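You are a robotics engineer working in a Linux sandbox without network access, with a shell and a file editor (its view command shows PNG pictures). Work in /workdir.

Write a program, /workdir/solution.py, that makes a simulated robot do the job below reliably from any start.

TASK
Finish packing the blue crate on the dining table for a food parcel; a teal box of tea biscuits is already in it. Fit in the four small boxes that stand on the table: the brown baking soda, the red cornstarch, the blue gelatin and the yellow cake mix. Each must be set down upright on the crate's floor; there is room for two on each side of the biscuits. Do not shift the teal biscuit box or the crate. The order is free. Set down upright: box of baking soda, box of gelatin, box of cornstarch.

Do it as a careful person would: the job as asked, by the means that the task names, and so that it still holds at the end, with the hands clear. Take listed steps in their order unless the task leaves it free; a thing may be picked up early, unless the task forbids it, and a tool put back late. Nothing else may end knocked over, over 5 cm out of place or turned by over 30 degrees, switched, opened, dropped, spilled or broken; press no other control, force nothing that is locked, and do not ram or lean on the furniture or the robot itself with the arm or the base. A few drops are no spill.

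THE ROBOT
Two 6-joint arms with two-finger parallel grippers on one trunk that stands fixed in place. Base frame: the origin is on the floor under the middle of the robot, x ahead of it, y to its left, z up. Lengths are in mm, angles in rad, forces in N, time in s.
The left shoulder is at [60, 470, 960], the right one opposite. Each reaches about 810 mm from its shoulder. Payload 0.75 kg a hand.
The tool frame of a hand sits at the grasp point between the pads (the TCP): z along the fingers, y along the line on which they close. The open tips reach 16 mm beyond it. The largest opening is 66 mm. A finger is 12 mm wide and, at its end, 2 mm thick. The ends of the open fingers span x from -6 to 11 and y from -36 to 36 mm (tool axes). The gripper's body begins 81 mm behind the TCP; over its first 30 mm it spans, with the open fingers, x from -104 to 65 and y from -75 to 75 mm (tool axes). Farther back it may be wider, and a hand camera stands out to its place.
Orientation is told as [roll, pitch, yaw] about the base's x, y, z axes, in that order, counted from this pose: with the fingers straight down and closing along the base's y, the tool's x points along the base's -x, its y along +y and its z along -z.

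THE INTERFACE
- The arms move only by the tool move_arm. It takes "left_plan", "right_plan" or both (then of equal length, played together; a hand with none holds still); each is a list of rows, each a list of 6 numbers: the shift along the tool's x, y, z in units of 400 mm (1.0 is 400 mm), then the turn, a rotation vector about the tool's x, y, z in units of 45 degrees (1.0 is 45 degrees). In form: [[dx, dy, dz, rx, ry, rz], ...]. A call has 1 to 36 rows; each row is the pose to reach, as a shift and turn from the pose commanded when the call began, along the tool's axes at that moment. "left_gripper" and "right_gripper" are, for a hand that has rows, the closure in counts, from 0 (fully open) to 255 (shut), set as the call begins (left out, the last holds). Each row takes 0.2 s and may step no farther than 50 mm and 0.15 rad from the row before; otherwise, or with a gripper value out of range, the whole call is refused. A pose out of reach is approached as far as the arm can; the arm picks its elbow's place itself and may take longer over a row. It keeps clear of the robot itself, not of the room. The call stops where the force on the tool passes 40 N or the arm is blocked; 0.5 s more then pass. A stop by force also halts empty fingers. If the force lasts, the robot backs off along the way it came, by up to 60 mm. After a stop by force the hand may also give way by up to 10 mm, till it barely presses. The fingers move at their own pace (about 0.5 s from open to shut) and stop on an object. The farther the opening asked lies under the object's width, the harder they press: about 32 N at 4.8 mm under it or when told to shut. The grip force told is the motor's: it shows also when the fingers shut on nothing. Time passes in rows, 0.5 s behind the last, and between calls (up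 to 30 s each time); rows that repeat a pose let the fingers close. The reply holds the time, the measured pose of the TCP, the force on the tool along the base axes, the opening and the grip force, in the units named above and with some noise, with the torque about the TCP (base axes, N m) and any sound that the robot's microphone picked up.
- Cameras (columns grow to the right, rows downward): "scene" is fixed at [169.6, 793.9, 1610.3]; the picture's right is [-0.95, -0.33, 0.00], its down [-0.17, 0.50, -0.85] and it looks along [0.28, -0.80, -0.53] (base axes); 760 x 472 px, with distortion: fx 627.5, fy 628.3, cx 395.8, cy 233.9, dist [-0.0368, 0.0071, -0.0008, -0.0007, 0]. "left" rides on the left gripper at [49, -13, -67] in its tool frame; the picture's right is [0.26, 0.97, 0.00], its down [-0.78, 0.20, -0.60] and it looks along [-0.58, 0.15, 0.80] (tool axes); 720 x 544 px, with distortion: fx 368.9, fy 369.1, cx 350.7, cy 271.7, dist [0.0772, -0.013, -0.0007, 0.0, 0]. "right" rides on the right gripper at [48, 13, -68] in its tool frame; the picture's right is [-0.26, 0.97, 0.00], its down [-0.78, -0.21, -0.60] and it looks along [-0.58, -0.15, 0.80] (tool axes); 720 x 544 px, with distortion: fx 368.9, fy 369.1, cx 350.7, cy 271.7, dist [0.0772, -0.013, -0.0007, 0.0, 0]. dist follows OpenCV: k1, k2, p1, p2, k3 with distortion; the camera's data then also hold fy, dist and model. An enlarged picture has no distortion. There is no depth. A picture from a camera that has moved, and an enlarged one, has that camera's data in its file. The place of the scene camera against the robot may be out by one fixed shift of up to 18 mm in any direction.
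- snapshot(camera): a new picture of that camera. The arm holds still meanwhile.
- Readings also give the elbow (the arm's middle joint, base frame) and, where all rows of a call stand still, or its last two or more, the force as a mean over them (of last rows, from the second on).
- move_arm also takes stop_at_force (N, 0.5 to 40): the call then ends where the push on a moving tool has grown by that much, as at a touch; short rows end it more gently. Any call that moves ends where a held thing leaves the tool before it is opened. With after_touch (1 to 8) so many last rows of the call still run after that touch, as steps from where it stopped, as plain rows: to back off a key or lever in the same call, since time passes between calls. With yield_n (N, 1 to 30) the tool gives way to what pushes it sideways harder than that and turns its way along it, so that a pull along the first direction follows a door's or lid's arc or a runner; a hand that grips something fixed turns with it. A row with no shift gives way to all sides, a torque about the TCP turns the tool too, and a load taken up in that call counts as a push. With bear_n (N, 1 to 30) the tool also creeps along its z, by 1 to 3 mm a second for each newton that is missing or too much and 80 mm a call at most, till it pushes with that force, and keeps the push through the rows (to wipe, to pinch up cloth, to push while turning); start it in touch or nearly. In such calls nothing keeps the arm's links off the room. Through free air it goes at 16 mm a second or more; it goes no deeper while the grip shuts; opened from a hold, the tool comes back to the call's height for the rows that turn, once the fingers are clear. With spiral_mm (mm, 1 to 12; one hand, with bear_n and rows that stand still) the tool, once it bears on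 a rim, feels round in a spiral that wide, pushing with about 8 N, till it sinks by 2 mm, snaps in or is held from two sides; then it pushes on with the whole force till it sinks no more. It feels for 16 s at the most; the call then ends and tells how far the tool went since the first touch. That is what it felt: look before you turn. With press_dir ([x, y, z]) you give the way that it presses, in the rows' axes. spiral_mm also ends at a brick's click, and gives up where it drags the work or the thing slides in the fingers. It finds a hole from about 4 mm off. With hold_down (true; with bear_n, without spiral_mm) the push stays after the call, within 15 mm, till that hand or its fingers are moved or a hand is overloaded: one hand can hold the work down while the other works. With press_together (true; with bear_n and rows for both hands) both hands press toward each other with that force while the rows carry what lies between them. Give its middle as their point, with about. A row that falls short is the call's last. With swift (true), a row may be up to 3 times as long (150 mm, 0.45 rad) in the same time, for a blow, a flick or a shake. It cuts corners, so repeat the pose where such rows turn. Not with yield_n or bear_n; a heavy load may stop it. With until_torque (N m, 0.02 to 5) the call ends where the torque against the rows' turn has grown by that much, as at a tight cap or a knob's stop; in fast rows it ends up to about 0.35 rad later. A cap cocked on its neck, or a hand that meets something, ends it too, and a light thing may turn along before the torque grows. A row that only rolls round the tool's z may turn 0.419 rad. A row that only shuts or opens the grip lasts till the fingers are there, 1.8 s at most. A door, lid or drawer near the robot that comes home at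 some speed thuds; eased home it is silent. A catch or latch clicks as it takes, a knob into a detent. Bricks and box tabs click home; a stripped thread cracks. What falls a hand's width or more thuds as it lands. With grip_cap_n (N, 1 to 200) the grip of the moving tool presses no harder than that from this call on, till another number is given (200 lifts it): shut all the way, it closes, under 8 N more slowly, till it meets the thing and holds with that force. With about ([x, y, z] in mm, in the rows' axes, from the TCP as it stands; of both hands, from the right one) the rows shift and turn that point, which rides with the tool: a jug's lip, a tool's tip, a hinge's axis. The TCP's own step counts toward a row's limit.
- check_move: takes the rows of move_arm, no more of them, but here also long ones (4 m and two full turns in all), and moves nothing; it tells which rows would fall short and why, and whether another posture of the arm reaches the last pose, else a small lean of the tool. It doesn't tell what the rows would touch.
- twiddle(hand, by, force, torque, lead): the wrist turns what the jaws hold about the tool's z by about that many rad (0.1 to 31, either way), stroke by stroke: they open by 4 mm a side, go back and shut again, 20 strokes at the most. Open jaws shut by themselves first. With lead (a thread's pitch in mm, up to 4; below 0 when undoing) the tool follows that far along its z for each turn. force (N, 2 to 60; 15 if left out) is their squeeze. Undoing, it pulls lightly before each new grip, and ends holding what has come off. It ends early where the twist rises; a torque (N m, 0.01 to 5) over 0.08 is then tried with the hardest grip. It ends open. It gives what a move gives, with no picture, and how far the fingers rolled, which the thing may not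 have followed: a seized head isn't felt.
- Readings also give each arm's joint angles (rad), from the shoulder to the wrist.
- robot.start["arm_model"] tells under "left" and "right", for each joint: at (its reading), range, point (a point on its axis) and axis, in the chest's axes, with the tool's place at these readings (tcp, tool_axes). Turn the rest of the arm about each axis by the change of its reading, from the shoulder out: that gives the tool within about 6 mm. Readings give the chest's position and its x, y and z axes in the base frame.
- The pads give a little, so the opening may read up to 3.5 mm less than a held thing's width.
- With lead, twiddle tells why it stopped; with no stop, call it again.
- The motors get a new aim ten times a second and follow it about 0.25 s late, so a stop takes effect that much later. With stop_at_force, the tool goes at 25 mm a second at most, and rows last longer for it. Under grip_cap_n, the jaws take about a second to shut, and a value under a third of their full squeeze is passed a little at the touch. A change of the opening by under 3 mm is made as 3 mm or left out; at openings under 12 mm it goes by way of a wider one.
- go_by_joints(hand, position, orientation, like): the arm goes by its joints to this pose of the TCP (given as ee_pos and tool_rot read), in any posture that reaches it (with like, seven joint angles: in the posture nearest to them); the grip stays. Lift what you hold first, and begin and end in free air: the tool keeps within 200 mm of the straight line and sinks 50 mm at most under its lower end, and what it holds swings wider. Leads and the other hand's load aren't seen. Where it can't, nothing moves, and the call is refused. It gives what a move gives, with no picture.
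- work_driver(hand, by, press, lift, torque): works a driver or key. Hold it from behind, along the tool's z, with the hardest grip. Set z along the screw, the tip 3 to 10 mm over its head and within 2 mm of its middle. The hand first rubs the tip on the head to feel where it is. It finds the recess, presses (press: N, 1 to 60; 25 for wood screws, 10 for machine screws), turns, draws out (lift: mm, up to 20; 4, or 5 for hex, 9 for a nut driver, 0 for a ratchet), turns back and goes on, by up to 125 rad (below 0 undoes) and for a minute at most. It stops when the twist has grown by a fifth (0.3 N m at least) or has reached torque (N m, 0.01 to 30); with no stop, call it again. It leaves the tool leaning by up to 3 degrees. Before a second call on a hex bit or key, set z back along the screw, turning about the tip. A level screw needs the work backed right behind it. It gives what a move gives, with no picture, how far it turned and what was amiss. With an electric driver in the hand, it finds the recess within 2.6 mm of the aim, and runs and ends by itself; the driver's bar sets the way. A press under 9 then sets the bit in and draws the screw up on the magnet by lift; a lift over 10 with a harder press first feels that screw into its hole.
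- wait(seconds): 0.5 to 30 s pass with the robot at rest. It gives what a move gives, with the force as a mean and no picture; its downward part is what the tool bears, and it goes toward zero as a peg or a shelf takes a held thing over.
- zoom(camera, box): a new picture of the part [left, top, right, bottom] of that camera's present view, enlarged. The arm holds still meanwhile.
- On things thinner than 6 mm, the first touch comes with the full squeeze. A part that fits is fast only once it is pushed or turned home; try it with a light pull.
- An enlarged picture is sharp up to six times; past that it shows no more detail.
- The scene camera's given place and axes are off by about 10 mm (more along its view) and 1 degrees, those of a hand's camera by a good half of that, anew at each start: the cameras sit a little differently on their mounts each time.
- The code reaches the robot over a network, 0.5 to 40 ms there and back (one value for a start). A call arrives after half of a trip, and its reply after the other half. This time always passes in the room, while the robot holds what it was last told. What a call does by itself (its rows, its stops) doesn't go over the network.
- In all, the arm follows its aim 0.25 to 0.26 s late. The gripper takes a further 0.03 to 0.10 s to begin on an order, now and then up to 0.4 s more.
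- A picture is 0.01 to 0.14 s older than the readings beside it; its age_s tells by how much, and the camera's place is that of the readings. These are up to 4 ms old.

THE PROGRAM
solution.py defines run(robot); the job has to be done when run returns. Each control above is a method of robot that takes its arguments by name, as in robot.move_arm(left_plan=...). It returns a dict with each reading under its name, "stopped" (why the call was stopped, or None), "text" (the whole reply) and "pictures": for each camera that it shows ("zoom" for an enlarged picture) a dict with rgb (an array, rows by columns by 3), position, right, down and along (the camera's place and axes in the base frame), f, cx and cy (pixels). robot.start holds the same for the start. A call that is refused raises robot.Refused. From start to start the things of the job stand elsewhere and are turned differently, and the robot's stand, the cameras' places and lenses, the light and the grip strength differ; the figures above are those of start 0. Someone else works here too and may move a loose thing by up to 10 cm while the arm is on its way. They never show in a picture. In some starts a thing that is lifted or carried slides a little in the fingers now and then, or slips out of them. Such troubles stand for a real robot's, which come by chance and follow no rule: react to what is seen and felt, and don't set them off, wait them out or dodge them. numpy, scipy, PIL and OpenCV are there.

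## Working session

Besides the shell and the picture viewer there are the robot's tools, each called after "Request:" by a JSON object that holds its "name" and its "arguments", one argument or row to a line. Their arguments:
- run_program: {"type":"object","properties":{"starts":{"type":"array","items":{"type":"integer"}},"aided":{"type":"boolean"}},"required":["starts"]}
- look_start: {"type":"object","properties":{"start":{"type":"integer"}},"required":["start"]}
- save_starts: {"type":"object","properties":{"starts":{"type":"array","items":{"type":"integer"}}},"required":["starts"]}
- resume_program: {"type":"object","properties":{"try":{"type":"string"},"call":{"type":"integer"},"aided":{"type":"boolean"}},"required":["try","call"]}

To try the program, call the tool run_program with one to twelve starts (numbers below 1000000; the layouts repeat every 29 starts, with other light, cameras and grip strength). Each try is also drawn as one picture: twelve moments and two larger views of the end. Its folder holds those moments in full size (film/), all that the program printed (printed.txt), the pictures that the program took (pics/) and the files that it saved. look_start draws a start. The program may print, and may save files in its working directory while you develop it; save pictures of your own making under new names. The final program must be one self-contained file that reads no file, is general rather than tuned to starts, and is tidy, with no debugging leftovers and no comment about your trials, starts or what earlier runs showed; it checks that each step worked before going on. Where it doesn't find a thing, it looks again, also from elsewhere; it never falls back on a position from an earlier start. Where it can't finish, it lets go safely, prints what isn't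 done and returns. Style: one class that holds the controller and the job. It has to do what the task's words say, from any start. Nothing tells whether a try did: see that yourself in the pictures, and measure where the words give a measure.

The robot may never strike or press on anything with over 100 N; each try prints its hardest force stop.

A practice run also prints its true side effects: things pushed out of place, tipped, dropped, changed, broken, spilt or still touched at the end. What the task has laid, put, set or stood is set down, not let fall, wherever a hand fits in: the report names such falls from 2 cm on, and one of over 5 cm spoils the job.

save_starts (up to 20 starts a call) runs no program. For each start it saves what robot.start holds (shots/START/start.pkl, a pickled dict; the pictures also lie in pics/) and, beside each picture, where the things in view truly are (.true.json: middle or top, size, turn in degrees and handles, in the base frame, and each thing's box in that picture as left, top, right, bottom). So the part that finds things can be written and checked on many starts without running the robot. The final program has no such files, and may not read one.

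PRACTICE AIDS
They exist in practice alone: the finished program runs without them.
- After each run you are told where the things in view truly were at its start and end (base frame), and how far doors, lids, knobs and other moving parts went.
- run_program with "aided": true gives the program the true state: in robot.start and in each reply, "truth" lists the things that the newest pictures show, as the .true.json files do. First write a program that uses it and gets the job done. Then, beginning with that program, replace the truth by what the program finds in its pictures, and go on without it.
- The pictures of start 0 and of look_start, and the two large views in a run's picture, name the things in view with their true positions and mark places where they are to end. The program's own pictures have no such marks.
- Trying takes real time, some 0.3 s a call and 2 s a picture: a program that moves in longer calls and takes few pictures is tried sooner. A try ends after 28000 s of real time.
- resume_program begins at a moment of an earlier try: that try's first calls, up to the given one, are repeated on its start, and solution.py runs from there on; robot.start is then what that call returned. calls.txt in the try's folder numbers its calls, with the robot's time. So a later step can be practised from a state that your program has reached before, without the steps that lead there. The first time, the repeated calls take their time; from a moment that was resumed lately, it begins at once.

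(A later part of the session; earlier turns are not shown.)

```bash
cd /workdir; cat src/b_vision.py
```

```text
# ---------------------------------------------------------------------------------------------------------------------
# Edge models and their fit to pictures


def edge_samples(start, end, side_a, side_b, radius=0.0, spacing=6.0):
    """Points along an edge.  A side is (normal of its face, direction from the edge into it, colour, extent)."""
    start, end = np.array(start, float), np.array(end, float)
    count = max(2, round(np.linalg.norm(end - start) / spacing))
    sides = [np.r_[n, d, COLOUR_NAMES.index(colour), extent] for n, d, colour, extent in (side_a, side_b)]
    return [np.r_[start + (end - start) * (k + 0.5) / count, unit(end - start), radius, sides[0], sides[1]]
            for k in range(count)]


def edge_model(samples):
    rows = np.array(samples)
    sides = rows[:, 7:].reshape(-1, 2, 8)
    return Record(point=rows[:, :3], along=rows[:, 3:6], radius=rows[:, 6], normal=sides[..., :3],
                  inward=sides[..., 3:6], colour=sides[..., 6].astype(int), extent=sides[..., 7])


def box_model(colour):
    """A small box: coloured top and bands, an oval and a pale panel on the faces, a pale panel on the narrow sides."""
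    x, y, z = BOX
    band, foot, side_band = z - 35.0, z - 95.2, z - 28.0
    out = []
    for s in (-1, 1):
        face, side = s * EY, s * EX
        out += edge_samples((-x, s * y, z), (x, s * y, z), (EZ, -face, colour, 45), (face, -EZ, colour, 20))
        out += edge_samples((s * x, -y, z), (s * x, y, z), (EZ, -side, colour, 85), (side, -EZ, colour, 28))
        out += edge_samples((-x, s * y, -z), (x, s * y, -z), (-EZ, -face, colour, 45), (face, EZ, colour, 40))
        out += edge_samples((s * x, -y, -z), (s * x, y, -z), (-EZ, -side, colour, 85), (side, EZ, "pale", 15))
        for level, up in ((band, EZ), (foot, -EZ)):
            out += edge_samples((-x, s * y, level), (x, s * y, level), (face, up, colour, 12), (face, -up, "pale", 15))
        out += edge_samples((s * x, -y, side_band), (s * x, y, side_band),
                            (side, EZ, colour, 28), (side, -EZ, "pale", 15), spacing=4.5)
        for t in (-1, 1):
            for high, low, on_face, on_side in ((z, side_band, colour, colour), (band, foot, "pale", "pale"),
                                                (foot, -z, colour, "pale")):
                out += edge_samples((t * x, s * y, high), (t * x, s * y, low),
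                                    (face, -t * EX, on_face, 85), (t * EX, -face, on_side, 45))
        for a in np.arange(16) * np.pi / 8:
            outward = unit(np.array([np.cos(a) / 25.5, 0, np.sin(a) / 11.9]))
            point = np.array([25.5 * np.cos(a), s * y, z - 16.8 + 11.9 * np.sin(a)])
            along = np.cross(EY, outward) * 0.01
            out += edge_samples(point - along, point + along, (face, outward, colour, 7), (face, -outward, "pale", 9))[:1]
    return edge_model(out)


def crate_model():
    """The rounded rim, the rounded upright corners and the foot of the walls."""
    x, y, z = CRATE
    r, bend = WALL / 2, 10.0
    out = []
    for s in (-1, 1):
        for normal, across, along, length in ((s * EX, x, EY, y), (s * EY, y, EX, x)):
            run = along * (length - bend)
            rim, foot = normal * (across - r) + EZ * (z - r), normal * across - EZ * z
            out += edge_samples(rim - run, rim + run, (normal, -EZ, "blue", 100), (-normal, -EZ, "blue", 100), r, 8)
            out += edge_samples(foot - run, foot + run, (normal, EZ, "blue", 100), (-EZ, -normal, "blue", 100), 0, 10)
        for t in (-1, 1):
            axis = np.array([s * (x - bend), t * (y - bend), 0])
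            out += edge_samples(axis - EZ * (z - 5), axis + EZ * (z - 5),
                                (s * EX, -t * EY, "blue", 200), (t * EY, -s * EX, "blue", 200), bend, 8)
    return edge_model(out)


def biscuit_model():
    """The top and the upper part of the upright edges; the pale labels begin just under the top."""
    x, y, z = BISCUITS
    out = []
    for s in (-1, 1):
        out += edge_samples((s * x, -y, z), (s * x, y, z), (EZ, -s * EX, "teal", 45), (s * EX, -EZ, "any", 4))
        out += edge_samples((-x, s * y, z), (x, s * y, z), (EZ, -s * EY, "teal", 150), (s * EY, -EZ, "any", 70))
        for t in (-1, 1):
            out += edge_samples((s * x, t * y, z), (s * x, t * y, 0),
                                (s * EX, -t * EY, "teal", 9), (t * EY, -s * EX, "any", 45))
    return edge_model(out)


FINGER_OUTLINE = np.array([(8.0, 0.2, 16.3), (7.9, 3.1, 16), (21.6, 30.3, -50), (-20, 30, -75), (-32, 8.5, -70),
                           (-1.7, 0.1, 16.3)])


def finger_model(width):
    """The outline of both fingers in the tool's frame."""
    out, slant = [], np.array([0.6, 0.0, -0.8])
    for s in (-1, 1):
        for start, end, normal, inward, spacing in (((8.1, 3.6, 14.8), (16.2, 19.6, -24), EX, -EX, 2.5),
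                                                    ((7.0, 0.2, 16.3), (-0.7, 0.1, 16.3), slant, s * EY, 1.5),
                                                    ((-2.1, 0.2, 15.1), (-16, 4, -24), slant, s * EY, 2.5)):
            start, end = (np.array([start, end]) + EY * width / 2) * (1, s, 1)
            out += edge_samples(start, end, (normal, inward, "dark", 20), (-normal, inward, "dark", 20), 0, spacing)
    return edge_model(out)


def hsv_of(rgb):
    flat = np.ascontiguousarray(rgb, np.float32).reshape(-1, 1, 3) / 255
    return cv2.cvtColor(flat, cv2.COLOR_RGB2HSV).reshape(rgb.shape)


def colour_match(hsv, colour):
    """From 0 to 1: how well each pixel agrees with a colour (its index, or an array of them)."""
    hue, tolerance, s_low, s_high, v_low, v_high, black = np.moveaxis(COLOUR_TABLE[colour], -1, 0)
    h, s, v = np.moveaxis(hsv, -1, 0)
    off_hue = np.maximum(np.abs(wrap(h - hue, 360)) - tolerance, 0) / (2 + 0.12 / (s * v + 0.01) ** 2)
    off_s = np.maximum(np.maximum(s_low - s, s - s_high), 0) / 0.08
    off_v = np.maximum(np.maximum(v_low - v, v - v_high), 0) / 0.10
    return 1 / (1 + (off_hue ** 2 + off_s ** 2) * np.clip((v - black) / 0.15, 0, 1) ** 4 + off_v ** 2)


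def contrast(a, b):
    """The step between two colours, relative to their brightness; a change of tint counts more than one of light."""
    d = a - b
    light, red, blue = d.mean(-1), d[..., 0] - d[..., 1], (d[..., 0] + d[..., 1]) / 2 - d[..., 2]
    return np.sqrt(light ** 2 + 1.5 * red ** 2 + blue ** 2) / (60 + (a + b).mean(-1) / 2)


def make_view(picture):
    """A picture without its distortion, with the camera's given pose."""
    f, cx, cy = (float(picture[key]) for key in ("f", "cx", "cy"))
    image = np.ascontiguousarray(picture["rgb"], np.float32)
    height, width = image.shape[:2]
    usable = np.zeros((height, width), np.uint8)
    usable[3:-3, 3:-3] = 1
    if picture.get("dist") is not None:
        given = np.array([[f, 0, cx], [0, picture.get("fy", f), cy], [0, 0, 1]])
        plain = np.array([[f, 0, cx], [0, f, cy], [0, 0, 1]])
        maps = cv2.initUndistortRectifyMap(given, np.array(picture["dist"], float), None, plain, (width, height),
                                           cv2.CV_32FC1)
        image, usable = cv2.remap(image, *maps, cv2.INTER_LINEAR), cv2.remap(usable, *maps, cv2.INTER_NEAREST)
    axes = Rotation.from_matrix(np.array([picture["right"], picture["down"], picture["along"]], float).T).as_matrix()
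    return Record(image=image, usable=usable, f=f, centre=np.array([cx, cy]), given=pose(axes, picture["position"]),
                  maps=None)


def project(view, points):
    return points[..., :2] * (view.f / np.maximum(points[..., 2:], 1.0)) + view.centre


def pixel_at(image, pixels):
    """Nearest pixels; those outside the picture take its border."""
    column = np.clip(pixels[..., 0] + 0.5, 0, image.shape[1] - 1).astype(np.intp)
    row = np.clip(pixels[..., 1] + 0.5, 0, image.shape[0] - 1).astype(np.intp)
    return image[row, column]


def behind_blocks(eye, points, blocks):
    """Which points are hidden from the eye by any of the blocks, each a (pose, half size)."""
    hidden = np.zeros(points.shape[:-1], bool)
    for place, half in blocks:
        start = (eye - place[:3, 3]) @ place[:3, :3]
        ray = (points - eye) @ place[:3, :3] + 1e-9
        one, two = (-half - start) / ray, (half - start) / ray
        enter, leave = np.minimum(one, two).max(-1), np.maximum(one, two).min(-1)
        hidden |= (enter < leave) & (leave > 0) & (enter < 1)
    return hidden


def behind_balls(eye, points, balls):
    """Which points are hidden from the eye by any of the balls, each a row of centre and radius."""
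    ray, centre = unit(points - eye), balls[:, :3] - eye
    along = ray @ centre.T
    near = (centre ** 2).sum(-1) - along ** 2 < balls[:, 3] ** 2
    return (near & (along > 0) & (along < np.linalg.norm(points - eye, axis=-1)[:, None])).any(-1)


def visible_edges(view, model, relative, hidden):
    """The model's samples as the camera should see them with the body at this pose in the camera's frame."""
    rotation, eye = relative[:3, :3], inverse(relative)[:3, 3]
    ray = unit(model.point - eye)
    facing = -(model.normal * ray[:, None]).sum(-1) > 0
    first = np.where(facing[:, 0], 0, 1)
    index = np.arange(len(first))
    across = unit(np.cross(ray, model.along))
    across *= -np.sign((across * model.inward[index, first]).sum(-1, keepdims=True))
    point = model.point + across * model.radius[:, None]
    seen = carry(relative, point)
    scale = view.f / np.maximum(seen[:, 2], 1.0)
    pixel = project(view, seen)
    along = project(view, seen + model.along @ rotation.T) - pixel
    normal = unit(along[:, ::-1] * (1, -1))
    normal *= np.sign((normal * (project(view, seen + across @ rotation.T) - pixel)).sum(-1, keepdims=True))
    width = np.abs((model.inward * across[:, None]).sum(-1)) * model.extent * scale[:, None]
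    both = facing.all(-1)
    keep = facing.any(-1) & (seen[:, 2] > 15) & ~(both & (model.radius > 0)) & ~(both & (width.min(-1) < 3.0))
    keep &= (pixel_at(view.usable, pixel) > 0) & (np.linalg.norm(along, axis=-1) > 0.25 * scale)
    keep[keep] = ~hidden(point[keep], eye)
    inner = np.where(width[index, first] > 4.0, model.colour[index, first], ANY)
    outer = np.where(both & (width[:, 1] > 4.0), model.colour[:, 1], ANY)
    pull = np.c_[normal, -(normal * (pixel - view.centre)).sum(-1) / view.f] * scale[:, None] @ rotation
    jacobian = np.c_[pull, np.cross(point, pull)]
    return Record(pixel=pixel[keep], normal=normal[keep], inner=inner[keep], outer=outer[keep], outline=~both[keep],
                  jacobian=jacobian[keep], scale=scale[keep])


def edge_candidates(view, edges, reach, count=6):
    """For each sample, the offsets along its normal of the likeliest steps in the picture, and their weights."""
    offsets = np.arange(-reach - 4, reach + 5)
    along = edges.normal[:, ::-1] * (1, -1)
    line = edges.pixel[:, None] + offsets[:, None] * edges.normal[:, None]
    profile = sum(cv2.remap(view.image, (line + k * along[:, None]).astype(np.float32), None, cv2.INTER_LINEAR,
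                            borderMode=cv2.BORDER_REPLICATE) for k in (-2, -1, 0, 1, 2)) / 5
    step = contrast(profile[:, 2:], profile[:, :-2])
    before, middle, after = step[:, 2:-4], step[:, 3:-3], step[:, 4:-2]
    inside, outside = (profile[:, 1:-7] + profile[:, 2:-6]) / 2, (profile[:, 6:-2] + profile[:, 7:-1]) / 2
    inner, outer = edges.inner[:, None], edges.outer[:, None]
    hsv_outside = hsv_of(outside)
    weight = middle ** 2 / (middle ** 2 + 0.08 ** 2)
    weight *= colour_match(hsv_of(inside), inner) * colour_match(hsv_outside, outer)
    weight *= 1 - 0.5 * colour_match(hsv_outside, inner) * (edges.outline[:, None] & (inner != ANY))
    paler = ((outer == PALE) * 1 - (inner == PALE)) * ((inner != ANY) & (outer != ANY))
    weight *= np.where(paler * (outside.min(-1) - inside.min(-1)) < 0, 0.1, 1.0)
    weight *= (middle >= before) & (middle > after) & (middle > 0.035) & (pixel_at(view.usable, line[:, 4:-4]) > 0)
    place = offsets[4:-4] + 0.5 * (before - after) / np.minimum(before + after - 2 * middle, -1e-6)
    best = np.argsort(-weight, axis=1)[:, :count]
    place, weight = np.take_along_axis(place, best, 1), np.take_along_axis(weight, best, 1)
    return np.where(weight > 0, place, 0.0), weight


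def align_edges(edges, place, weight, offset, spread, starts, blur):
    """The step of the body's pose that best lays its edges on the candidates, by annealing from several starts.

    The pose is offset from its prediction already, and spread is the covariance of that prediction.
    """
    jacobian, information = edges.jacobian, np.linalg.inv(spread)
    sharp = np.hypot(0.9, 0.35 * edges.scale)
    share = 1 / (3.0 * sharp ** 2)
    steps = starts.copy()
    for level in np.r_[np.geomspace(blur, 1.0, 8 if blur > 2 else 2), 1.0, 1.0]:
        width = sharp * level
        miss = place - (steps @ jacobian.T)[..., None]
        fit = weight * np.exp(-0.5 * (miss / width[:, None]) ** 2)
        total = fit.sum(-1)
        trust = total / (total + 0.08)
        pull = (fit * miss).sum(-1) / (total + 1e-9)
        gain = trust * share / level
        normal = (jacobian.T * gain[:, None]) @ jacobian
        slope = (gain * pull) @ jacobian
        cost = (((steps + offset) @ information) * (steps + offset)).sum(-1) / 2 - np.log1p(total / 0.08).sum(-1) / 3
        moved = np.linalg.solve(normal + information, (slope - (steps + offset) @ information)[..., None])[..., 0]
        steps += moved
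    k = np.argmin(cost)
    return Record(step=steps[k], normal=normal[k], slope=slope[k] - normal[k] @ moved[k], support=trust[k].mean(),
                  evidence=-cost[k], count=len(place))


def fit_body(view, model, predicted, spread, hidden, rng):
    """Fit a body in one picture.  Gives its pose in the camera's frame and the fit's normal equations, or None."""
    relative, result = predicted, None
    for stage in range(4):
        edges = visible_edges(view, model, relative, hidden)
        if len(edges.pixel) < 10:
            return None
        doubt = np.percentile(np.sqrt(((edges.jacobian @ spread) * edges.jacobian).sum(-1)), 80)
        margin = 3 + np.median(edges.scale)
        if stage == 0:
            latitude = doubt / np.median(edges.scale)
            reach, blur = min(3.5 * doubt + margin, 110), np.clip(0.4 * doubt, 1.5, 9)
            starts = rng.multivariate_normal(np.zeros(6), spread * 1.7, int(np.clip(5 * doubt, 6, 60)))
            starts[0] = 0
        else:
            reach, blur = margin + (min(doubt, 12) if stage == 1 else 0), 3.0 if stage == 1 and doubt > 3 else 1.3
            starts = np.zeros((1, 6))
        place, weight = edge_candidates(view, edges, int(reach) + 1)
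        result = align_edges(edges, place, weight, pose_step(inverse(predicted) @ relative), spread, starts, blur)
        relative = relative @ step_pose(result.step)
        if stage and np.abs(edges.jacobian @ result.step).max() < 0.5:
            break
    result.relative, result.latitude = relative, latitude
    return result


def blank_out(mask, view, points):
    """Clear the part of a mask that these points in the camera's frame cover."""
    if points[:, 2].min() > 5:
        outline = cv2.convexHull(np.round(project(view, points)).astype(np.int32))
        cv2.fillConvexPoly(mask, outline, 0)
        cv2.polylines(mask, [outline], True, 0, 5)


def pair_scores(view, camera, unexplained, models, attitude, spots, depth):
    """How well pairs of pixels across a body's edges agree with it, for each of its colourings and at each spot."""
    if view.maps is None:
        view.smooth = cv2.GaussianBlur(view.image, (0, 0), 1.0)
        hsv = hsv_of(view.smooth)
        view.maps = np.stack([colour_match(hsv, k) * view.usable for k in range(len(COLOURS))], -1)
    model, some = models[0], slice(3, None, 7)
    point, normal, inward = (part[some] @ attitude.T for part in (model.point, model.normal, model.inward))
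    colour = np.array([each.colour[some] for each in models])
    printed = (normal[:, 0] * normal[:, 1]).sum(-1) > 0.9
    across = unit(inward[:, 0] + inward[:, 1] * ~printed[:, None]) * np.minimum(depth, model.extent[some].min(-1))[:, None]
    facing = np.einsum("nk,pik->npi", camera[:3, 3] - spots, normal) > (normal * point[:, None]).sum(-1)
    spot, pair = np.nonzero(np.where(printed, facing[..., 0], facing[..., 0] != facing[..., 1]))
    middle = carry(inverse(camera), spots)[spot]
    flat = []
    for probe in (point + across, point - across):
        pixel = project(view, middle + (probe @ camera[:3, :3])[pair])
        height, width = view.usable.shape
        flat.append(np.clip(pixel[:, 1], 0, height - 1).astype(int) * width + np.clip(pixel[:, 0], 0, width - 1).astype(int))
    step = contrast(*(view.smooth.reshape(-1, 3)[index] for index in flat)) ** 2
    step = step / (step + 0.15 ** 2) * (middle[:, 2] > 60) * unexplained.ravel()[flat[0]]
    inside, outside = (index * len(COLOURS) for index in flat)
    maps, side, printed = view.maps.ravel(), 1 - facing[spot, pair, 0], printed[pair]
    scores = []
    for colours in colour:
        inner = colours[pair, side]
        beyond = np.where(printed, maps[outside + colours[pair, 1]], (1 - 0.6 * maps[outside + inner]) * maps[outside + ANY])
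        scores.append(np.bincount(spot, step * maps[inside + inner] * beyond, len(spots)))
    return np.array(scores)


def best_poses(scores, attitudes, spots, count, apart):
    """The poses at the highest peaks of scores over attitudes and spots."""
    height, found = scores.max(0), []
    while len(found) < count and height.max() > 0:
        k = np.argmax(height)
        found.append(pose(attitudes[np.argmax(scores[:, k])], spots[k]))
        height[np.linalg.norm(spots - spots[k], axis=-1) < apart] = 0
    return found


def grid(middle, reach, spacing):
    """Points around a middle, at its height."""
    x, y = np.meshgrid(*(np.arange(-r, r + 1.0, spacing) for r in reach))
    return middle + np.c_[x.ravel(), y.ravel(), np.zeros(x.size)]
```

```bash
cd /workdir; cat src/c_arm.py src/d_plan.py
```

```text
# ---------------------------------------------------------------------------------------------------------------------
# The arms

SHOULDER = {"left": np.array([60.0, 470.0, 960.0]), "right": np.array([60.0, -470.0, 960.0])}
JOINT_SIGN = {"left": np.array([-1, 1, 1, -1, 1, -1]), "right": np.ones(6)}
# The wrist is kept bent one way: as it straightens, its two rolls come in line and the arm gets stuck.
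JOINT_LOW = np.array([-3.054, -1.815, 0.035, -3.054, 0.14, -3.054])
JOINT_HIGH = np.array([3.054, 1.222, 3.107, 3.054, 2.199, 3.054])
UPPER_ARM, FOREARM, HAND = np.array([60.0, 0.0, 300.0]), 300.0, 199.7
FULL_STRETCH, STRAIGHT_ELBOW = 602.0, 0.76
DOWN = np.diag([-1.0, 1.0, -1.0])
OPEN, AJAR = 66.0, 55.0
PADS = np.array([3.0, 0.0, 12.0])

# Balls (centre in the tool's frame, radius) that cover a finger, counted from its pad, and the gripper's body.
FINGER_BALLS = np.array([(0, 1.5, 13.5, 3), (6, 1.5, 13.5, 3), (-2, 5, 4, 4), (6, 5, 4, 4), (-5, 8, -8, 6),
                         (7, 8, -8, 6), (-9, 12, -24, 8), (9, 12, -24, 8)]
                        + [(x, 17, z, 11) for x in (-17, 0, 17) for z in (-42, -60)], float)
BODY_BALLS = np.array([(x, y, -86, 19) for x in (-12, 12) for y in (-57, -28, 0, 28, 57)]
                      + [(54, -13, -82, 13), (54, 13, -82, 13), (35, 0, -95, 18), (-84, 0, -119, 33)]
                      + [(-50, 0, -115, 28)] + [(0, 0, z, 40) for z in (-128, -164, -200)], float)


def tool_axes(heading, lean):
    """Fingers that close level and lean from straight down toward a heading."""
    return turn(2, heading) @ turn(1, -np.asarray(lean)) @ DOWN


def arm_chain(hand, joints):
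    """The elbow, the wrist and the tool's pose at these joint angles."""
    q = np.moveaxis(joints, -1, 0)
    upper = turn(2, q[0]) @ turn(1, q[1])
    lower = upper @ turn(1, q[2])
    elbow = SHOULDER[hand] + upper @ UPPER_ARM
    wrist = elbow + lower[..., 2] * FOREARM
    axes = lower @ turn(2, q[3]) @ turn(1, q[4]) @ turn(2, q[5])
    return elbow, wrist, pose(axes, wrist + axes[..., 2] * HAND)


def tool_at(hand, joints):
    return arm_chain(hand, joints)[2]


def stretch_to(hand, tool):
    """The distance from the shoulder to the wrist at these tool poses."""
    return np.linalg.norm(tool[..., :3, 3] - HAND * tool[..., :3, 2] - SHOULDER[hand], axis=-1)


def joints_for(hand, tool):
    """The joint angles for tool poses."""
    wrist, stretch = tool[..., :3, 3] - HAND * tool[..., :3, 2] - SHOULDER[hand], stretch_to(hand, tool)
    upper, crank = np.linalg.norm(UPPER_ARM), np.arctan2(UPPER_ARM[0], UPPER_ARM[2])
    span = np.clip(stretch, 100, FULL_STRETCH + 1)
    at_shoulder = np.arccos((upper ** 2 + span ** 2 - FOREARM ** 2) / (2 * upper * span))
    at_elbow = np.arccos((span ** 2 - upper ** 2 - FOREARM ** 2) / (2 * upper * FOREARM))
    waist = np.arctan2(wrist[..., 1], wrist[..., 0])
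    lift, bend = np.arccos(wrist[..., 2] / stretch) - at_shoulder - crank, at_elbow + crank
    rest = np.swapaxes(turn(2, waist) @ turn(1, lift + bend), -1, -2) @ tool[..., :3, :3]
    return np.stack([waist, lift, bend, np.arctan2(rest[..., 1, 2], rest[..., 0, 2]),
                     np.arccos(np.clip(rest[..., 2, 2], -1, 1)), np.arctan2(rest[..., 2, 1], -rest[..., 2, 0])], -1)


def joints_along(hand, tools):
    """The joint angles that follow a row of tool poses without a jump."""
    return np.unwrap(joints_for(hand, tools), axis=0)


def strain_at(hand, joints):
    """The lever that arm and load have on the shoulder: how far out the elbow, the wrist and the tool are, summed."""
    elbow, wrist, tool = arm_chain(hand, joints)
    return np.linalg.norm((np.array([elbow, wrist, tool[..., :3, 3]]) - SHOULDER[hand])[..., :2], axis=-1).sum(0)


def joint_error(hand, joints, goal):
    """The least change of the joints that takes the tool to a pose nearby."""
    tools = tool_at(hand, joints + np.vstack([np.zeros(6), 1e-4 * np.eye(6)]))
    weight = np.array([1, 1, 1, 200, 200, 200])
    jacobian = (pose_step(inverse(tools[0]) @ tools[1:]) * weight).T / 1e-4
    miss = pose_step(inverse(tools[0]) @ goal) * weight
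    return np.linalg.solve(jacobian.T @ jacobian + 20 ** 2 * np.eye(6), jacobian.T @ miss)


def joint_lag(hand, joints, way, load):
    """How far the command must lie beyond the joints as they move this way (-1 to 1), with this share of a box."""
    tips = tool_at(hand, joints + np.vstack([np.zeros(6), 1e-4 * np.eye(6)]))[:, :3, 3]
    reach = (np.linalg.norm((tips[0] - SHOULDER[hand])[:2]) / 700) ** 2
    weight = np.array([0, -0.4 - 0.8 * reach, 0, 0, -0.1, 0]) + load * (tips[1:, 2] - tips[0, 2]) / 1e-4 / 850
    friction = np.array([0.13, 0.55 + 0.6 * reach, 0.42, 0.3, 0.35, 0.3])
    return (weight + way * friction) * DEG


def in_short_steps(hand, path, shift):
    """A path of joint angles, with as many more between them as the rows' limits ask."""
    steps = pose_step(inverse(tool_at(hand, path[:-1])) @ tool_at(hand, path[1:]))
    sizes = np.max([np.linalg.norm(steps[:, :3], axis=-1) / shift, np.linalg.norm(steps[:, 3:], axis=-1) / 0.1,
                    np.abs(np.diff(path, axis=0)).sum(-1) / 0.25], 0)
    return np.concatenate([path[:1]] + [np.linspace(before, after, int(size) + 2)[1:]
                                        for before, after, size in zip(path, path[1:], sizes)])


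def joint_room(joints):
    """How far the joints are from the ends of their range.  Those that move little need less room than the others."""
    return (np.minimum(joints - JOINT_LOW, JOINT_HIGH - joints) * (1, 5, 1, 1, 2, 1)).min(-1)


def hand_balls(width):
    finger = FINGER_BALLS + (0, width / 2, 0, 0)
    return np.concatenate([finger, finger * (1, -1, 1, 1), BODY_BALLS])


def arm_balls(hand, joints, width):
    """The centres and radii of balls that cover the gripper (first) and the arm."""
    elbow, wrist, tool = arm_chain(hand, joints)
    own, shares = hand_balls(width), np.linspace(0, 1, 7)[:-1, None]
    links = [end[..., None, :] * (1 - shares) + start[..., None, :] * shares
             for start, end in ((wrist, elbow), (SHOULDER[hand], elbow))]
    return np.concatenate([carry(tool, own[:, :3]), *links], -2), np.r_[own[:, 3], np.full(2 * len(shares), 42.0)]


def block_distance(points, place, half):
    """Signed distances of points from a block."""
    beyond = np.abs((points - place[:3, 3]) @ place[:3, :3]) - half
    return np.linalg.norm(np.maximum(beyond, 0), axis=-1) + np.minimum(beyond.max(-1), 0)


# ---------------------------------------------------------------------------------------------------------------------
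# Planning
#
# An arm reaches far only with its fingers leaning outward, and far out its shoulder can hold a box but not raise it.
# So a box may be dragged nearer first, or be set down on the table on its way, for the other hand or another grip.


def grip_pose(lean, depth):
    """The tool in a box's frame, leaning along the box by so many degrees, with the pads this far under its top."""
    axes = tool_axes(0, lean * DEG)
    return pose(axes, EZ * (BOX[2] - depth) - axes @ PADS)


GRIPS = [grip_pose(*grip) for grip in ((0, 32), (15, 32), (30, 32), (45, 30), (55, 28), (64, 25), (72, 22))]
HOLDS = list(itertools.product(HANDS, GRIPS))
FLIPS = pose(turn(2, [0, np.pi]))
# A box that no square grip reaches is taken askew, by its near end, and turns as the fingers shut.  Each row: the
# degrees, the pads' place ahead and aside, how far from the box's middle they end up, and the cost.
SKEWS = np.array([(0, 0, 0, 0, 0)] + [(s * angle, ahead, s * aside, offset, cost) for s in (-1, 1)
                                      for angle, ahead, aside, offset, cost in (
    (8, 0, 2, 0, 1), (15, -15, 6, 22, 2), (23, -20, 10, 32, 4), (29, -21, 12, 37, 6), (35, -19, 13, 39, 9))])
PICKS = FLIPS[:, None] @ pose(turn(2, SKEWS[:, 0] * DEG)) @ pose(position=SKEWS[:, 1:4] * (1, 1, 0))
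# Places in the crate: side of the biscuits (-1 or 1), mm along them, degrees.
SLOTS = np.array([(side, s * y, t * yaw) for side in (-1, 1) for s in (-1, 1) for t in (-1, 1)
                  for y, yaw in ((28, 0), (50, 0), (60, 0), (20, 60), (37, 60)) if yaw or t > 0], float)
SOLE = np.array(list(itertools.product(np.linspace(-1, 1, 7), np.linspace(-1, 1, 4), [-1]))) * BOX
FREE_HEIGHT = TABLE_HEIGHT + 2 * BOX[2] + 28
TRANSFER_COST, GIVE_UP_COST = 2.0, 1000.0


def ramp(value, free, limit):
    """A cost that grows from nothing at the free value to 1 at the limit, and is endless past it."""
    share = (value - free) / (limit - free)
    return np.where(share > 1, np.inf, np.maximum(share, 0) ** 2)


def lowest(tool, width=OPEN):
    balls = hand_balls(width)
    return (carry(tool, balls[:, :3])[..., 2] - balls[:, 3]).min(-1)


def hover_over(tool):
    """The pose straight above, where the hand is clear of all boxes."""
    return shifted(tool, np.maximum(FREE_HEIGHT - lowest(tool), 0)[..., None] * EZ)


def posture_costs(hand, tools, rise):
    """How awkward these poses are for the arm, which must also get straight above them; and their strain."""
    joints, stretch = joints_for(hand, tools), stretch_to(hand, tools)
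    farthest = np.maximum(stretch, stretch_to(hand, shifted(tools, rise[..., None] * EZ)))
    aside, strain = wrap(np.arctan2(-tools[..., 0, 1], tools[..., 1, 1]) - joints[..., 0]), strain_at(hand, joints)
    return (5 * ramp(farthest, 565, FULL_STRETCH - 2) + ramp(stretch, 320, 250) + 4 * ramp(strain, 1460, 1720)
            + ramp(joint_room(joints), 0.5, 0.12) + 0.15 * (aside / 1.57) ** 2 + 0.3 * (1 + tools[..., 2, 2]) ** 2,
            strain)


def site_costs(places, holds, width, inside):
    """By place of a box and by hold: the postures' costs, their strain, and functions for what a block adds.

    Inside tells which places are in the crate: the box must rise farther from them, and has less room.
    """
    tools, rise = places[..., None, :, :] @ np.array([grip for _, grip in holds]), np.where(inside, 120, 85)
    base, strain = np.stack([posture_costs(hand, tools[..., k, :, :], rise) for k, (hand, _) in enumerate(holds)], -1)
    usable, balls = np.isfinite(base), hand_balls(width)
    tools, soles = tools[usable], carry(places, SOLE + 30 * EZ)

    def near_hand(block):
        cost, gaps = np.zeros(base.shape), np.full(len(tools), np.inf)
        near = block_distance(carry(tools, -90 * EZ[None])[:, 0], *block) < 170
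        gaps[near] = (block_distance(carry(tools[near], balls[:, :3]), *block) - balls[:, 3]).min(-1)
        cost[usable] = 1.5 * ramp(gaps, 16, 2)
        return cost

    def near_box(block):
        gaps = block_distance(soles, *block).min(-1)
        return 2 * np.where(inside, ramp(gaps, 12, 5), ramp(gaps, 45, 18))[..., None]

    return Record(base=base, strain=strain, near_hand=near_hand, near_box=near_box)


def ranked_transfers(scene, strength, doubts, held=None):
    """Yields the transfers that may come next, best first, by the cost of packing all boxes that way.

    One that isn't taken counts as impossible for those after it.
    Strength is the strain at which a box can still be raised.  Doubts are added costs by box and hold.  Held is the
    name, hand and grip of a box in the air.
    """
    names, slots = list(scene.boxes), len(scene.slots)
    holds, plain = HOLDS + ([held[1:]] if held else []), len(HOLDS)
    starts, ends = np.array(list(scene.boxes.values())), np.concatenate([scene.slots, scene.stages])[:, None] @ FLIPS
    inside, packed = np.arange(len(ends)) < slots, np.array([name in scene.packed for name in names])
    pick = site_costs(starts[:, None, None] @ PICKS, holds, OPEN, packed[:, None, None])
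    put, ends = site_costs(ends, holds, AJAR, inside[:, None]), ends.reshape(-1, 4, 4)
    for table in (pick, put):
        table.lift = TRANSFER_COST + 8 * ramp(table.strain, strength - 70, strength + 50) ** 2
    pick.base += SKEWS[:, 4:] + sum(pick.near_hand(block) for block in scene.blocks)
    pick.base[..., :plain] += np.array([doubts[name] for name in names])[:, None, None]
    pick.base[..., plain:] = pick.lift[:, :, SKEWS[:, 3] > 0] = put.lift[..., plain:] = np.inf
    put.base += sum(put.near_hand(block) + put.near_box(block) for block in scene.blocks)
    put.base[slots:] += scene.stage_costs[:, None, None]
    put.lift[:slots] += TRANSFER_COST
    pick.lift[packed] += TRANSFER_COST
    refused = {name: np.zeros((len(ends), len(holds)), bool) for name in names}

    @functools.cache
    def hindrance(other):
        """What a box, by name or by its slot, adds to the costs of picking and of putting."""
        block = (scene.boxes[other] if other in names else scene.slots[other], BOX)
        return pick.near_hand(block), put.near_hand(block) + put.near_box(block)

    @functools.cache
    def drags(name, flip):
        """The ends to which a box may be dragged, as indices, and the costs of that."""
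        step = inverse(scene.boxes[name] @ FLIPS[flip]) @ ends
        costs = (ramp(np.linalg.norm(step[:, :3, 3], axis=-1), 0, 140) + ramp(np.abs(yaw_of(step)), 0, 1.2)) / 2
        near = np.flatnonzero(np.isfinite(costs) & ~inside.repeat(2) & (name not in scene.packed))
        return near, TRANSFER_COST + costs[near, None]

    def options(name, waiting, filled):
        """The ways to move a box, each with the costs by skew and hold of the grip, and by end and hold of the rest."""
        k, rest = names.index(name), waiting - {name}
        taking = pick.base[k] + sum(hindrance(other)[0][k] for other in rest | filled)
        putting = put.base + sum(hindrance(other)[1] for other in rest | filled)
        putting += 4 * refused[name].reshape(putting.shape)
        arrive, leave, onward = putting.min(1), (putting + put.lift).min(1), np.full(len(inside), np.inf)
        for n in np.flatnonzero(inside & np.isfinite(arrive).any(1)):
            onward[n] = cheapest(rest, filled | {int(n)})
        for _ in range(2):
            onward = np.minimum(onward, (leave + (arrive + onward[:, None]).min(0)).min(1))
        total = (putting + np.minimum(onward, 5 * GIVE_UP_COST)[:, None, None]).reshape(len(ends), -1)
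        total[refused[name]] = np.inf
        for flip in (0, 1):
            near, costs = drags(name, flip)
            yield Record(drags=False, flip=flip, first=taking[flip] + pick.lift[k, flip], ends=range(len(ends)),
                         rest=total)
            yield Record(drags=True, flip=flip, first=taking[flip], ends=near, rest=total[near] + costs)

    @functools.cache
    def cheapest(waiting, filled):
        costs = [GIVE_UP_COST * len(waiting - scene.packed)]
        for name in waiting if costs[0] else ():
            costs += [(way.first.min(0) + way.rest.min(0, initial=np.inf)).min()
                      for way in options(name, waiting, filled)]
        return min(costs)

    def transfers(name, way, hold, count):
        (hand, grip), skew = holds[hold], way.first[:, hold].argmin()
        for n in np.argsort(way.rest[:, hold])[:count]:
            yield Record(name=name, hold=hold, hand=hand, drags=way.drags, site=way.ends[n], end=ends[way.ends[n]],
                         skew=SKEWS[skew, 0] * DEG,
                         grasp=PICKS[way.flip, skew] @ grip, grip=shifted(grip, -SKEWS[skew, 3] * EX),
                         packs=way.ends[n] < 2 * slots, cost=way.rest[n, hold] + (0 if held else way.first[skew, hold]))

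    if held:
        found = transfers(held[0], next(options(held[0], frozenset(names), frozenset())), plain, 60)
        yield from (each for each in found if np.isfinite(each.cost))
    for spread in () if held else (1.5, 1.5, 1.5, 3, 3, 6, 6, np.inf):
        cheapest.cache_clear()
        found = sorted((each for name in names for way in options(name, frozenset(names), frozenset())
                        for hold in range(plain) for each in transfers(name, way, hold, 12)), key=lambda each: each.cost)
        for each in found:
            if each.cost >= min(found[0].cost + spread, GIVE_UP_COST * (len(names) - len(scene.packed))):
                break
            yield each
            refused[each.name][each.site, each.hold] = True


def clear_of(hand, path, balls):
    """Whether the arm keeps away from the ends of its joints' range and from these balls, or gets no nearer."""
    centres, radii = arm_balls(hand, path, OPEN)
    gaps = np.linalg.norm(centres[:, ::2, None] - balls[::2, :3], axis=-1) - radii[::2, None] - balls[::2, 3]
    gaps, room = gaps.min((1, 2)), joint_room(path)
    return room.min() > min(0.04, room[0] - 0.005) and gaps.min() > min(40, gaps[0] - 2)


def swing_path(hand, start, end, balls):
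    """Joint angles that take an empty hand from one posture to another, over everything on the table; or None."""
    shares = np.linspace(0, 1, 4 + int(np.abs((end - start) * (2, 2, 1.5, 1, 1, 1)).max() / 0.12))[:, None]
    level = min(FREE_HEIGHT, *lowest(tool_at(hand, np.array([start, end])))) - 3
    for arch, fold in itertools.product((0, 0.3, 0.6), (0, 0.06, 0.12, 0.2, 0.3, 0.45, 0.6)):
        path = start + (end - start) * shares + np.sin(np.pi * shares) * (0, -fold - arch / 2, arch, 0, 0, 0)
        if lowest(tool_at(hand, path)).min() > level and clear_of(hand, path, balls):
            return path
    return None


def loaded_balls(grip):
    """The centres and radii of balls that cover the hand and the foot of the box in it, in the tool's frame."""
    own = hand_balls(2 * BOX[1])
    return np.vstack([own[:, :3], carry(inverse(grip), SOLE)]), np.r_[own[:, 3], np.zeros(len(SOLE))]


def lifts_over(points, radii, blocks, margin):
    """For each row of balls, how far it has to be lifted to pass over the blocks that it would come near."""
    lifts = np.zeros(len(points))
    for place, half in blocks:
        near = block_distance(points * (1, 1, 0) + place[2, 3] * EZ, place, half) < radii + margin
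        top = place[2, 3] + np.abs(place[2, :3]) @ half
        lifts = np.maximum(lifts, (near * (top + radii + max(margin, 16) - points[..., 2])).max(-1))
    return lifts


def drag_path(hand, first, grip, end, blocks, balls):
    """Joint angles that drag a box from this pose of the tool to its end pose, straight or bowed; or None."""
    shares, (points, radii) = np.linspace(0, 1, 21), loaded_balls(grip)
    bow = np.sin(np.pi * shares ** 0.7)[:, None] * unit((SHOULDER[hand] - first[:3, 3]) * (1, 1, 0))
    for margin, pull in itertools.product((18, 11), (0, 15, 35)):
        tools = shifted(blend(first, end @ grip, shares), pull * bow)
        gaps = np.min([(block_distance(carry(tools, points), *block) - radii).min(-1) for block in blocks], 0)
        path = joints_along(hand, tools)
        if (gaps.min() > min(margin, gaps[0] - 1) and stretch_to(hand, tools[2:]).max() < FULL_STRETCH
                and clear_of(hand, path, balls)):
            return path
    return None


def overtaxed(hand, joints, strength):
    """Whether a loaded shoulder can't rise here: by the weight, or as the joints' friction would read as a blow."""
    return (strain_at(hand, joints) > strength) | (joints[..., 2] < STRAIGHT_ELBOW)


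def carry_tracks(hand, first, last, swivel):
    """Ways of the tool from one pose to another: straight, bowed, and with a dip that keeps the wrist bent."""
    shares = np.linspace(0, 1, 41)
    turned, bow = blend(pose(turn(2, swivel) @ first[:3, :3]), pose(last[:3, :3]), shares), np.sin(np.pi * shares)
    for dip, pull, pivot in itertools.product((0, 12 * DEG, 24 * DEG), (0, 40, 90, -40), (0, -HAND)):
        axes = turn(2, swivel * (shares - 1)) @ turned[:, :3, :3] @ turn(1, dip * bow)
        track = np.linspace(*carry(np.array([first, last]), pivot * EZ[None])[:, 0], len(shares))
        track += pull * bow[:, None] * unit((SHOULDER[hand] - track) * (1, 1, 0))
        yield pose(axes, track - pivot * axes[..., 2])


def carry_path(hand, first, grip, end, blocks, balls, strength):
    """Joint angles that carry a box to above its end pose, no higher than it has to go; or None.

    The path ends a little short, as a strained arm can correct itself outward but not inward.
    """
    last, (points, radii), shares = end @ grip, loaded_balls(grip), np.linspace(0, 1, 9)
    short, swivel = 6 * turn(2, joints_for(hand, last)[0])[:, 0], wrap(yaw_of(end) - yaw_of(first @ inverse(grip)))
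    strength, fallback = max(strength, strain_at(hand, joints_for(hand, first))) + 10, None
    for margin in (20, 14, 8):
        for tools in carry_tracks(hand, first, shifted(last, -short), swivel):
            moved = carry(tools, points)
            lifts = np.maximum(lifts_over(moved, radii, blocks, margin), TABLE_HEIGHT + 26 - moved[..., 2].min(-1))
            heights = tools[:, 2, 3] + np.maximum(lifts, 0)
            heights = np.max([heights, np.r_[heights[1:], 0], np.r_[0, heights[:-1]]], 0)
            tools[:, 2, 3] = np.minimum(np.maximum.accumulate(heights), np.maximum.accumulate(heights[::-1])[::-1])
            tools = np.concatenate([blend(first, tools[0], shares), tools, blend(shifted(tools[-1], short), last, shares)])
            path, stretch = joints_along(hand, tools), stretch_to(hand, tools[len(shares):]).max()
            steps = np.diff(path, axis=0)
            hard = (strain_at(hand, path[1:]) > strength) | overtaxed(hand, path[1:], strength) & (steps[:, 2] > 0)
            if np.minimum(steps[hard, 1], 0).sum() > -0.5 * DEG and stretch < FULL_STRETCH - 3 and clear_of(hand, path, balls):
                if stretch < max(585, stretch_to(hand, last) + 8):
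                    return path[:-len(shares)]
                fallback = path[:-len(shares)] if fallback is None else fallback
    return fallback
```

```bash
cd /workdir; cat src/e_filter.py
```

```text
# ---------------------------------------------------------------------------------------------------------------------
# The controller and the job

# The filter's state: six numbers for each of these.
PARTS = ["scene", "table", "crate", "biscuits", *BOXES] + [hand + part for hand in HANDS for part in (" joints", " mount")]
PART = {name: slice(6 * k, 6 * k + 6) for k, name in enumerate(PARTS)}
MODELS = {"crate": crate_model(), "biscuits": biscuit_model(), **{name: box_model(c) for name, c in BOXES.items()}}


# Where the left hand's camera looks from; the right one is opposite.  Between transfers the hands wait at the first.
LOOKOUTS = np.array([(300, 400, 1150), (510, 400, 1120), (270, 150, 1160), (430, 560, 1080), (400, 240, 1120)], float)
UPRIGHT = turn(2, np.arange(0, 180, 15) * DEG)
ROW_UNITS = np.array([400.0] * 3 + [45 * DEG] * 3)
GRIP_FORCE = 12


def require(condition, trouble):
    if not condition:
        raise RuntimeError(trouble)


def doubt(x, y, z, roll, pitch, yaw, pivot=(0, 0, 0)):
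    """The covariance of a pose from its spreads in mm and degrees; it turns about the pivot."""
    lever = np.eye(6)
    lever[:3, 3:] = np.cross(np.eye(3), pivot)
    return lever @ np.diag(np.array([x, y, z, roll * DEG, pitch * DEG, yaw * DEG]) ** 2) @ lever.T


def resting(shift, yaw):
    return doubt(shift, shift, 0.3, 0.1, 0.1, yaw)


def solid_blocks(name, place):
    if name != "crate":
        return [(place, BISCUITS if name == "biscuits" else BOX)]
    walls = [(axis * s * (CRATE - WALL / 2), CRATE * (1 - axis) + axis * WALL / 2) for axis in (EX, EY) for s in (-1, 1)]
    return [(place @ pose(position=middle), half) for middle, half in walls]


class Packer:
    """Keeps the estimate of the scene, drives the arms and packs the crate."""

    def __init__(self, robot):
        self.robot = robot
        self.rng = np.random.default_rng(0)
        self.state, self.cov = np.zeros(6 * len(PARTS)), np.zeros((6 * len(PARTS),) * 2)
        self.anchor, self.holder, self.ground = {}, {}, np.zeros((0, 2))
        self.strength, self.doubts = 1495, {name: np.zeros(len(HOLDS)) for name in BOXES}
        self.arms = {hand: Record(bias=np.zeros(6), way=np.zeros(6)) for hand in HANDS}
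        self.read(robot.start)
        self.reset("scene", doubt(14, 14, 24, 1.1, 1.1, 1.1))
        self.reset("table", doubt(0, 0, 3, 0, 0, 0))
        self.lenses = {camera: make_view(robot.start["pictures"][camera]) for camera in CAMERAS}
        for camera, lens in self.lenses.items():
            lens.camera, lens.readings = camera, self.arms
        for hand, arm in self.arms.items():
            arm.command, arm.mount = arm.tool, inverse(arm.tool) @ self.lenses[hand].given
            self.reset(hand + " mount", doubt(3.5, 3.5, 7, 0.45, 0.45, 0.45))
            self.reset(hand + " joints", np.diag((np.array([1.1, 0.7, 0.8, 2.5, 1.4, 2.5]) * DEG) ** 2))

    def read(self, reply):
        for hand, arm in self.arms.items():
            arm.joints = np.delete(reply[hand + "_joint angles"], 2) * JOINT_SIGN[hand]
            arm.tool = pose(Rotation.from_euler("xyz", reply[hand + "_tool_rot"]).as_matrix() @ DOWN, reply[hand + "_ee_pos"])
            arm.width, arm.force = reply[hand + "_width"], np.array(reply[hand + "_wrist_force"])

    # ----- The estimate

    def reset(self, name, covariance, anchor=None):
        """Begin anew with one part of the state."""
        part = PART[name]
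        self.state[part], self.cov[part], self.cov[:, part] = 0, 0, 0
        self.cov[part, part] = covariance
        if anchor is not None:
            self.anchor[name] = anchor

    def loosen(self, name, covariance):
        self.cov[PART[name], PART[name]] += covariance

    def true_joints(self, hand):
        return self.arms[hand].joints + self.state[PART[hand + " joints"]]

    def true_tool(self, hand, state=None, reading=None):
        state, reading = self.state if state is None else state, reading or self.arms[hand]
        error = inverse(tool_at(hand, reading.joints)) @ tool_at(hand, reading.joints + state[..., PART[hand + " joints"]])
        return reading.tool @ error

    def camera(self, view, state=None):
        state = self.state if state is None else state
        if view.camera == "scene":
            return view.given @ step_pose(state[..., PART["scene"]])
        mount = self.arms[view.camera].mount @ step_pose(state[..., PART[view.camera + " mount"]])
        return self.true_tool(view.camera, state, view.readings[view.camera]) @ mount

    def where(self, name, state=None, view=None):
        """The pose of a thing, or of a hand's fingers; in a view, as the arms stood when it was taken."""
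        state = self.state if state is None else state
        hand = name if name in HANDS else self.holder.get(name)
        tool = hand and self.true_tool(hand, state, view and view.readings[hand])
        if name in HANDS:
            return tool
        anchor, step = self.anchor[name], step_pose(state[..., PART[name]])
        place = pose(step[..., :3, :3] @ anchor[:3, :3], anchor[:3, 3] + step[..., :3, 3])
        return tool @ place if hand else shifted(place, state[..., PART["table"]][..., :3])

    def blocks(self, without=()):
        return [block for name in self.anchor if name not in without for block in solid_blocks(name, self.where(name))]

    def balls(self, hand):
        return np.column_stack(arm_balls(hand, self.true_joints(hand), self.arms[hand].width))

    # ----- Seeing

    def view(self, camera, points=None):
        """A new view, enlarged to the part that holds these points; None if they are out of it."""
        if points is not None:
            lens = self.lenses[camera]
            seen, size = carry(inverse(self.camera(lens)), points), np.array(lens.usable.shape[::-1])
            pixels = np.clip(project(lens, seen), 0, size)
            low, high = pixels.min(0), pixels.max(0)
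            if seen[:, 2].max() < 20 or (high - low).min() < 20:
                return None
            part = size * max(((high - low) / size).max(), 0.2)
            if part[0] < 0.75 * size[0] and seen[:, 2].min() > 20:
                low = np.clip((low + high - part) / 2, 0, size - part)
                reply = self.robot.zoom(camera=camera, box=np.r_[low, low + part].astype(int).tolist())
                return self.view_of(camera, reply["pictures"]["zoom"])
        return self.view_of(camera, self.robot.snapshot(camera=camera)["pictures"][camera])

    def look_at(self, names, margin, cameras=CAMERAS):
        points = np.concatenate([self.where(name)[:3, 3] + corners(np.array([margin, margin, 90])) for name in names])
        return list(filter(None, (self.view(camera, points) for camera in cameras)))

    def view_of(self, camera, picture):
        view = make_view(picture)
        view.camera, view.balls = camera, np.concatenate([self.balls(hand) for hand in HANDS if hand != camera])
        view.readings = {hand: Record(**vars(arm)) for hand, arm in self.arms.items()}
        if camera in HANDS:
            view.readings[camera].tool = view.given @ inverse(self.arms[camera].mount)
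            if self.arms[camera].width > 60:
                self.follow(camera, [view], least=0.85)
            for s in (-1, 1):
                finger = (FINGER_OUTLINE + EY * self.arms[camera].width / 2) * (1, s, 1)
                blank_out(view.usable, view, carry(inverse(self.camera(view)) @ self.where(camera, view=view), finger))
        return view

    def measure(self, view, name, search=None):
        """Fit a thing or the fingers in a view, as far around as the estimate's doubt or else the search's."""
        states = self.state + np.vstack([np.zeros(len(self.state)), 1e-4 * np.eye(len(self.state))])
        relative = inverse(self.camera(view, states)) @ self.where(name, states, view)
        predicted, jacobian = relative[0], pose_step(inverse(relative[0]) @ relative[1:]).T / 1e-4
        eye = inverse(predicted)[:3, 3]
        noise = doubt(0.6, 0.6, 0.6, 0.1, 0.1, 0.1, eye) + doubt(0.5, 0.5, 0.5, 0.3, 0.3, 0.3)
        spread = jacobian @ self.cov @ jacobian.T + noise
        if search is not None:
            spread = np.linalg.inv(np.linalg.inv(spread) + np.linalg.inv(search))
        if name in HANDS:
            model, blocks, balls = finger_model(view.readings[name].width), [], np.zeros((0, 4))
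        else:
            model, back = MODELS[name], inverse(self.where(name, view=view))
            blocks = [(back @ place, half - 0.5) for place, half in self.blocks([name])]
            if name == "crate":
                blocks += [(shifted(place, -2.5 * EZ), np.where(half > WALL, half - (9, 9, 2.5), 0.5))
                           for place, half in solid_blocks(name, np.eye(4))]
            balls = view.balls.copy()
            balls[:, :3] = carry(back, balls[:, :3])

        def hidden(points, seen_from):
            return behind_blocks(seen_from, points, blocks) | behind_balls(eye, points + eye - seen_from, balls)

        fit = fit_body(view, model, predicted, spread, hidden, self.rng)
        if fit:
            fit.jacobian, fit.noise, fit.miss = jacobian, noise, pose_step(inverse(predicted) @ fit.relative)
        return fit

    def absorb(self, fit):
        soften = np.linalg.inv(np.eye(6) + fit.normal @ fit.noise)
        normal, pull = soften @ fit.normal, soften @ (fit.normal @ fit.miss + fit.slope)
        link = self.cov @ fit.jacobian.T
        gain = link @ np.linalg.inv(np.eye(6) + normal @ fit.jacobian @ link)
        self.state = self.state + gain @ pull
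        self.cov = self.cov - gain @ normal @ link.T
        self.cov = (self.cov + self.cov.T) / 2

    def follow(self, name, views, search=None, least=0.56):
        """Fit a thing in each view and take in the good fits.  The merit is above 0 if they speak for its pose."""
        due = merit = 0
        for view in views:
            fit = self.measure(view, name, search)
            if fit:
                due, merit = due + fit.count, merit + fit.count * max(fit.support - 0.62, -0.08)
                latitude = min(fit.latitude, 15)
                if fit.support > least + 0.007 * latitude and fit.count * fit.support > 8 + 3 * latitude:
                    self.absorb(fit)
        return Record(due=due, merit=merit, sure=merit > 5 + 0.02 * due)

    def best_of(self, trials):
        """Follow a thing from each trial's guess of its pose.  Gives the best result, with its estimate not taken in."""
        before, results = (self.state, self.cov, self.anchor), [Record(due=0, merit=-np.inf, sure=False)]
        for name, guess, prior, views, *search in trials:
            self.state, self.cov, self.anchor = (part.copy() for part in before)
            self.reset(name, prior, guess)
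            result = self.follow(name, views, *search)
            result.name, result.place, result.estimate = name, self.where(name), (self.state, self.cov, self.anchor)
            results.append(result)
        self.state, self.cov, self.anchor = before
        return max(results, key=lambda result: result.merit)

    def adopt(self, result):
        if result.sure:
            self.state, self.cov, self.anchor = result.estimate
        return result.sure

    def scores(self, names, view, attitudes, spots, depth):
        """Scores by thing, attitude and spot in one view, outside the boxes that are known."""
        camera, unexplained = self.camera(view), view.usable.copy()
        for name in set(BOXES) & set(self.anchor):
            blank_out(unexplained, view, carry(inverse(camera) @ self.where(name, view=view), corners(BOX)))
        models = [MODELS[name] for name in names]
        return np.stack([pair_scores(view, camera, unexplained, models, each, spots, depth) for each in attitudes], 1)

    def spot_crate(self, views):
        """Roughly where the crate is, or None.  Each view is searched by itself, as they aren't yet in line."""
        spots = grid(np.array([550, 0, TABLE_HEIGHT + CRATE[2]]), (260, 500), 16)
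        attitudes = turn(2, np.arange(-90, 90, 15) * DEG)
        best = self.best_of(("crate", guess, resting(80, 20), [view], doubt(14, 14, 14, 2, 2, 6)) for view in views
                            for guess in best_poses(self.scores(["crate"], view, attitudes, spots, 16)[0],
                                                    attitudes, spots, 4, 30))
        return pose(turn(2, yaw_of(best.place)), np.r_[best.place[:2, 3], spots[0, 2]]) if best.sure else None

    def find_boxes(self, names, views, spots, attitudes):
        """Search for boxes at these spots, and take in one after the other, the plainest first."""
        while names := [name for name in names if name not in self.anchor]:
            free = spots
            for block in self.blocks():
                free = free[block_distance(free, *block) > 14]
            scores = sum(self.scores(names, view, attitudes, free, 8) for view in views)
            if not self.adopt(self.best_of((name, guess, resting(7, 8), views) for name, score in zip(names, scores)
                                           for guess in best_poses(score, attitudes, free, 4, 24))):
                break
```

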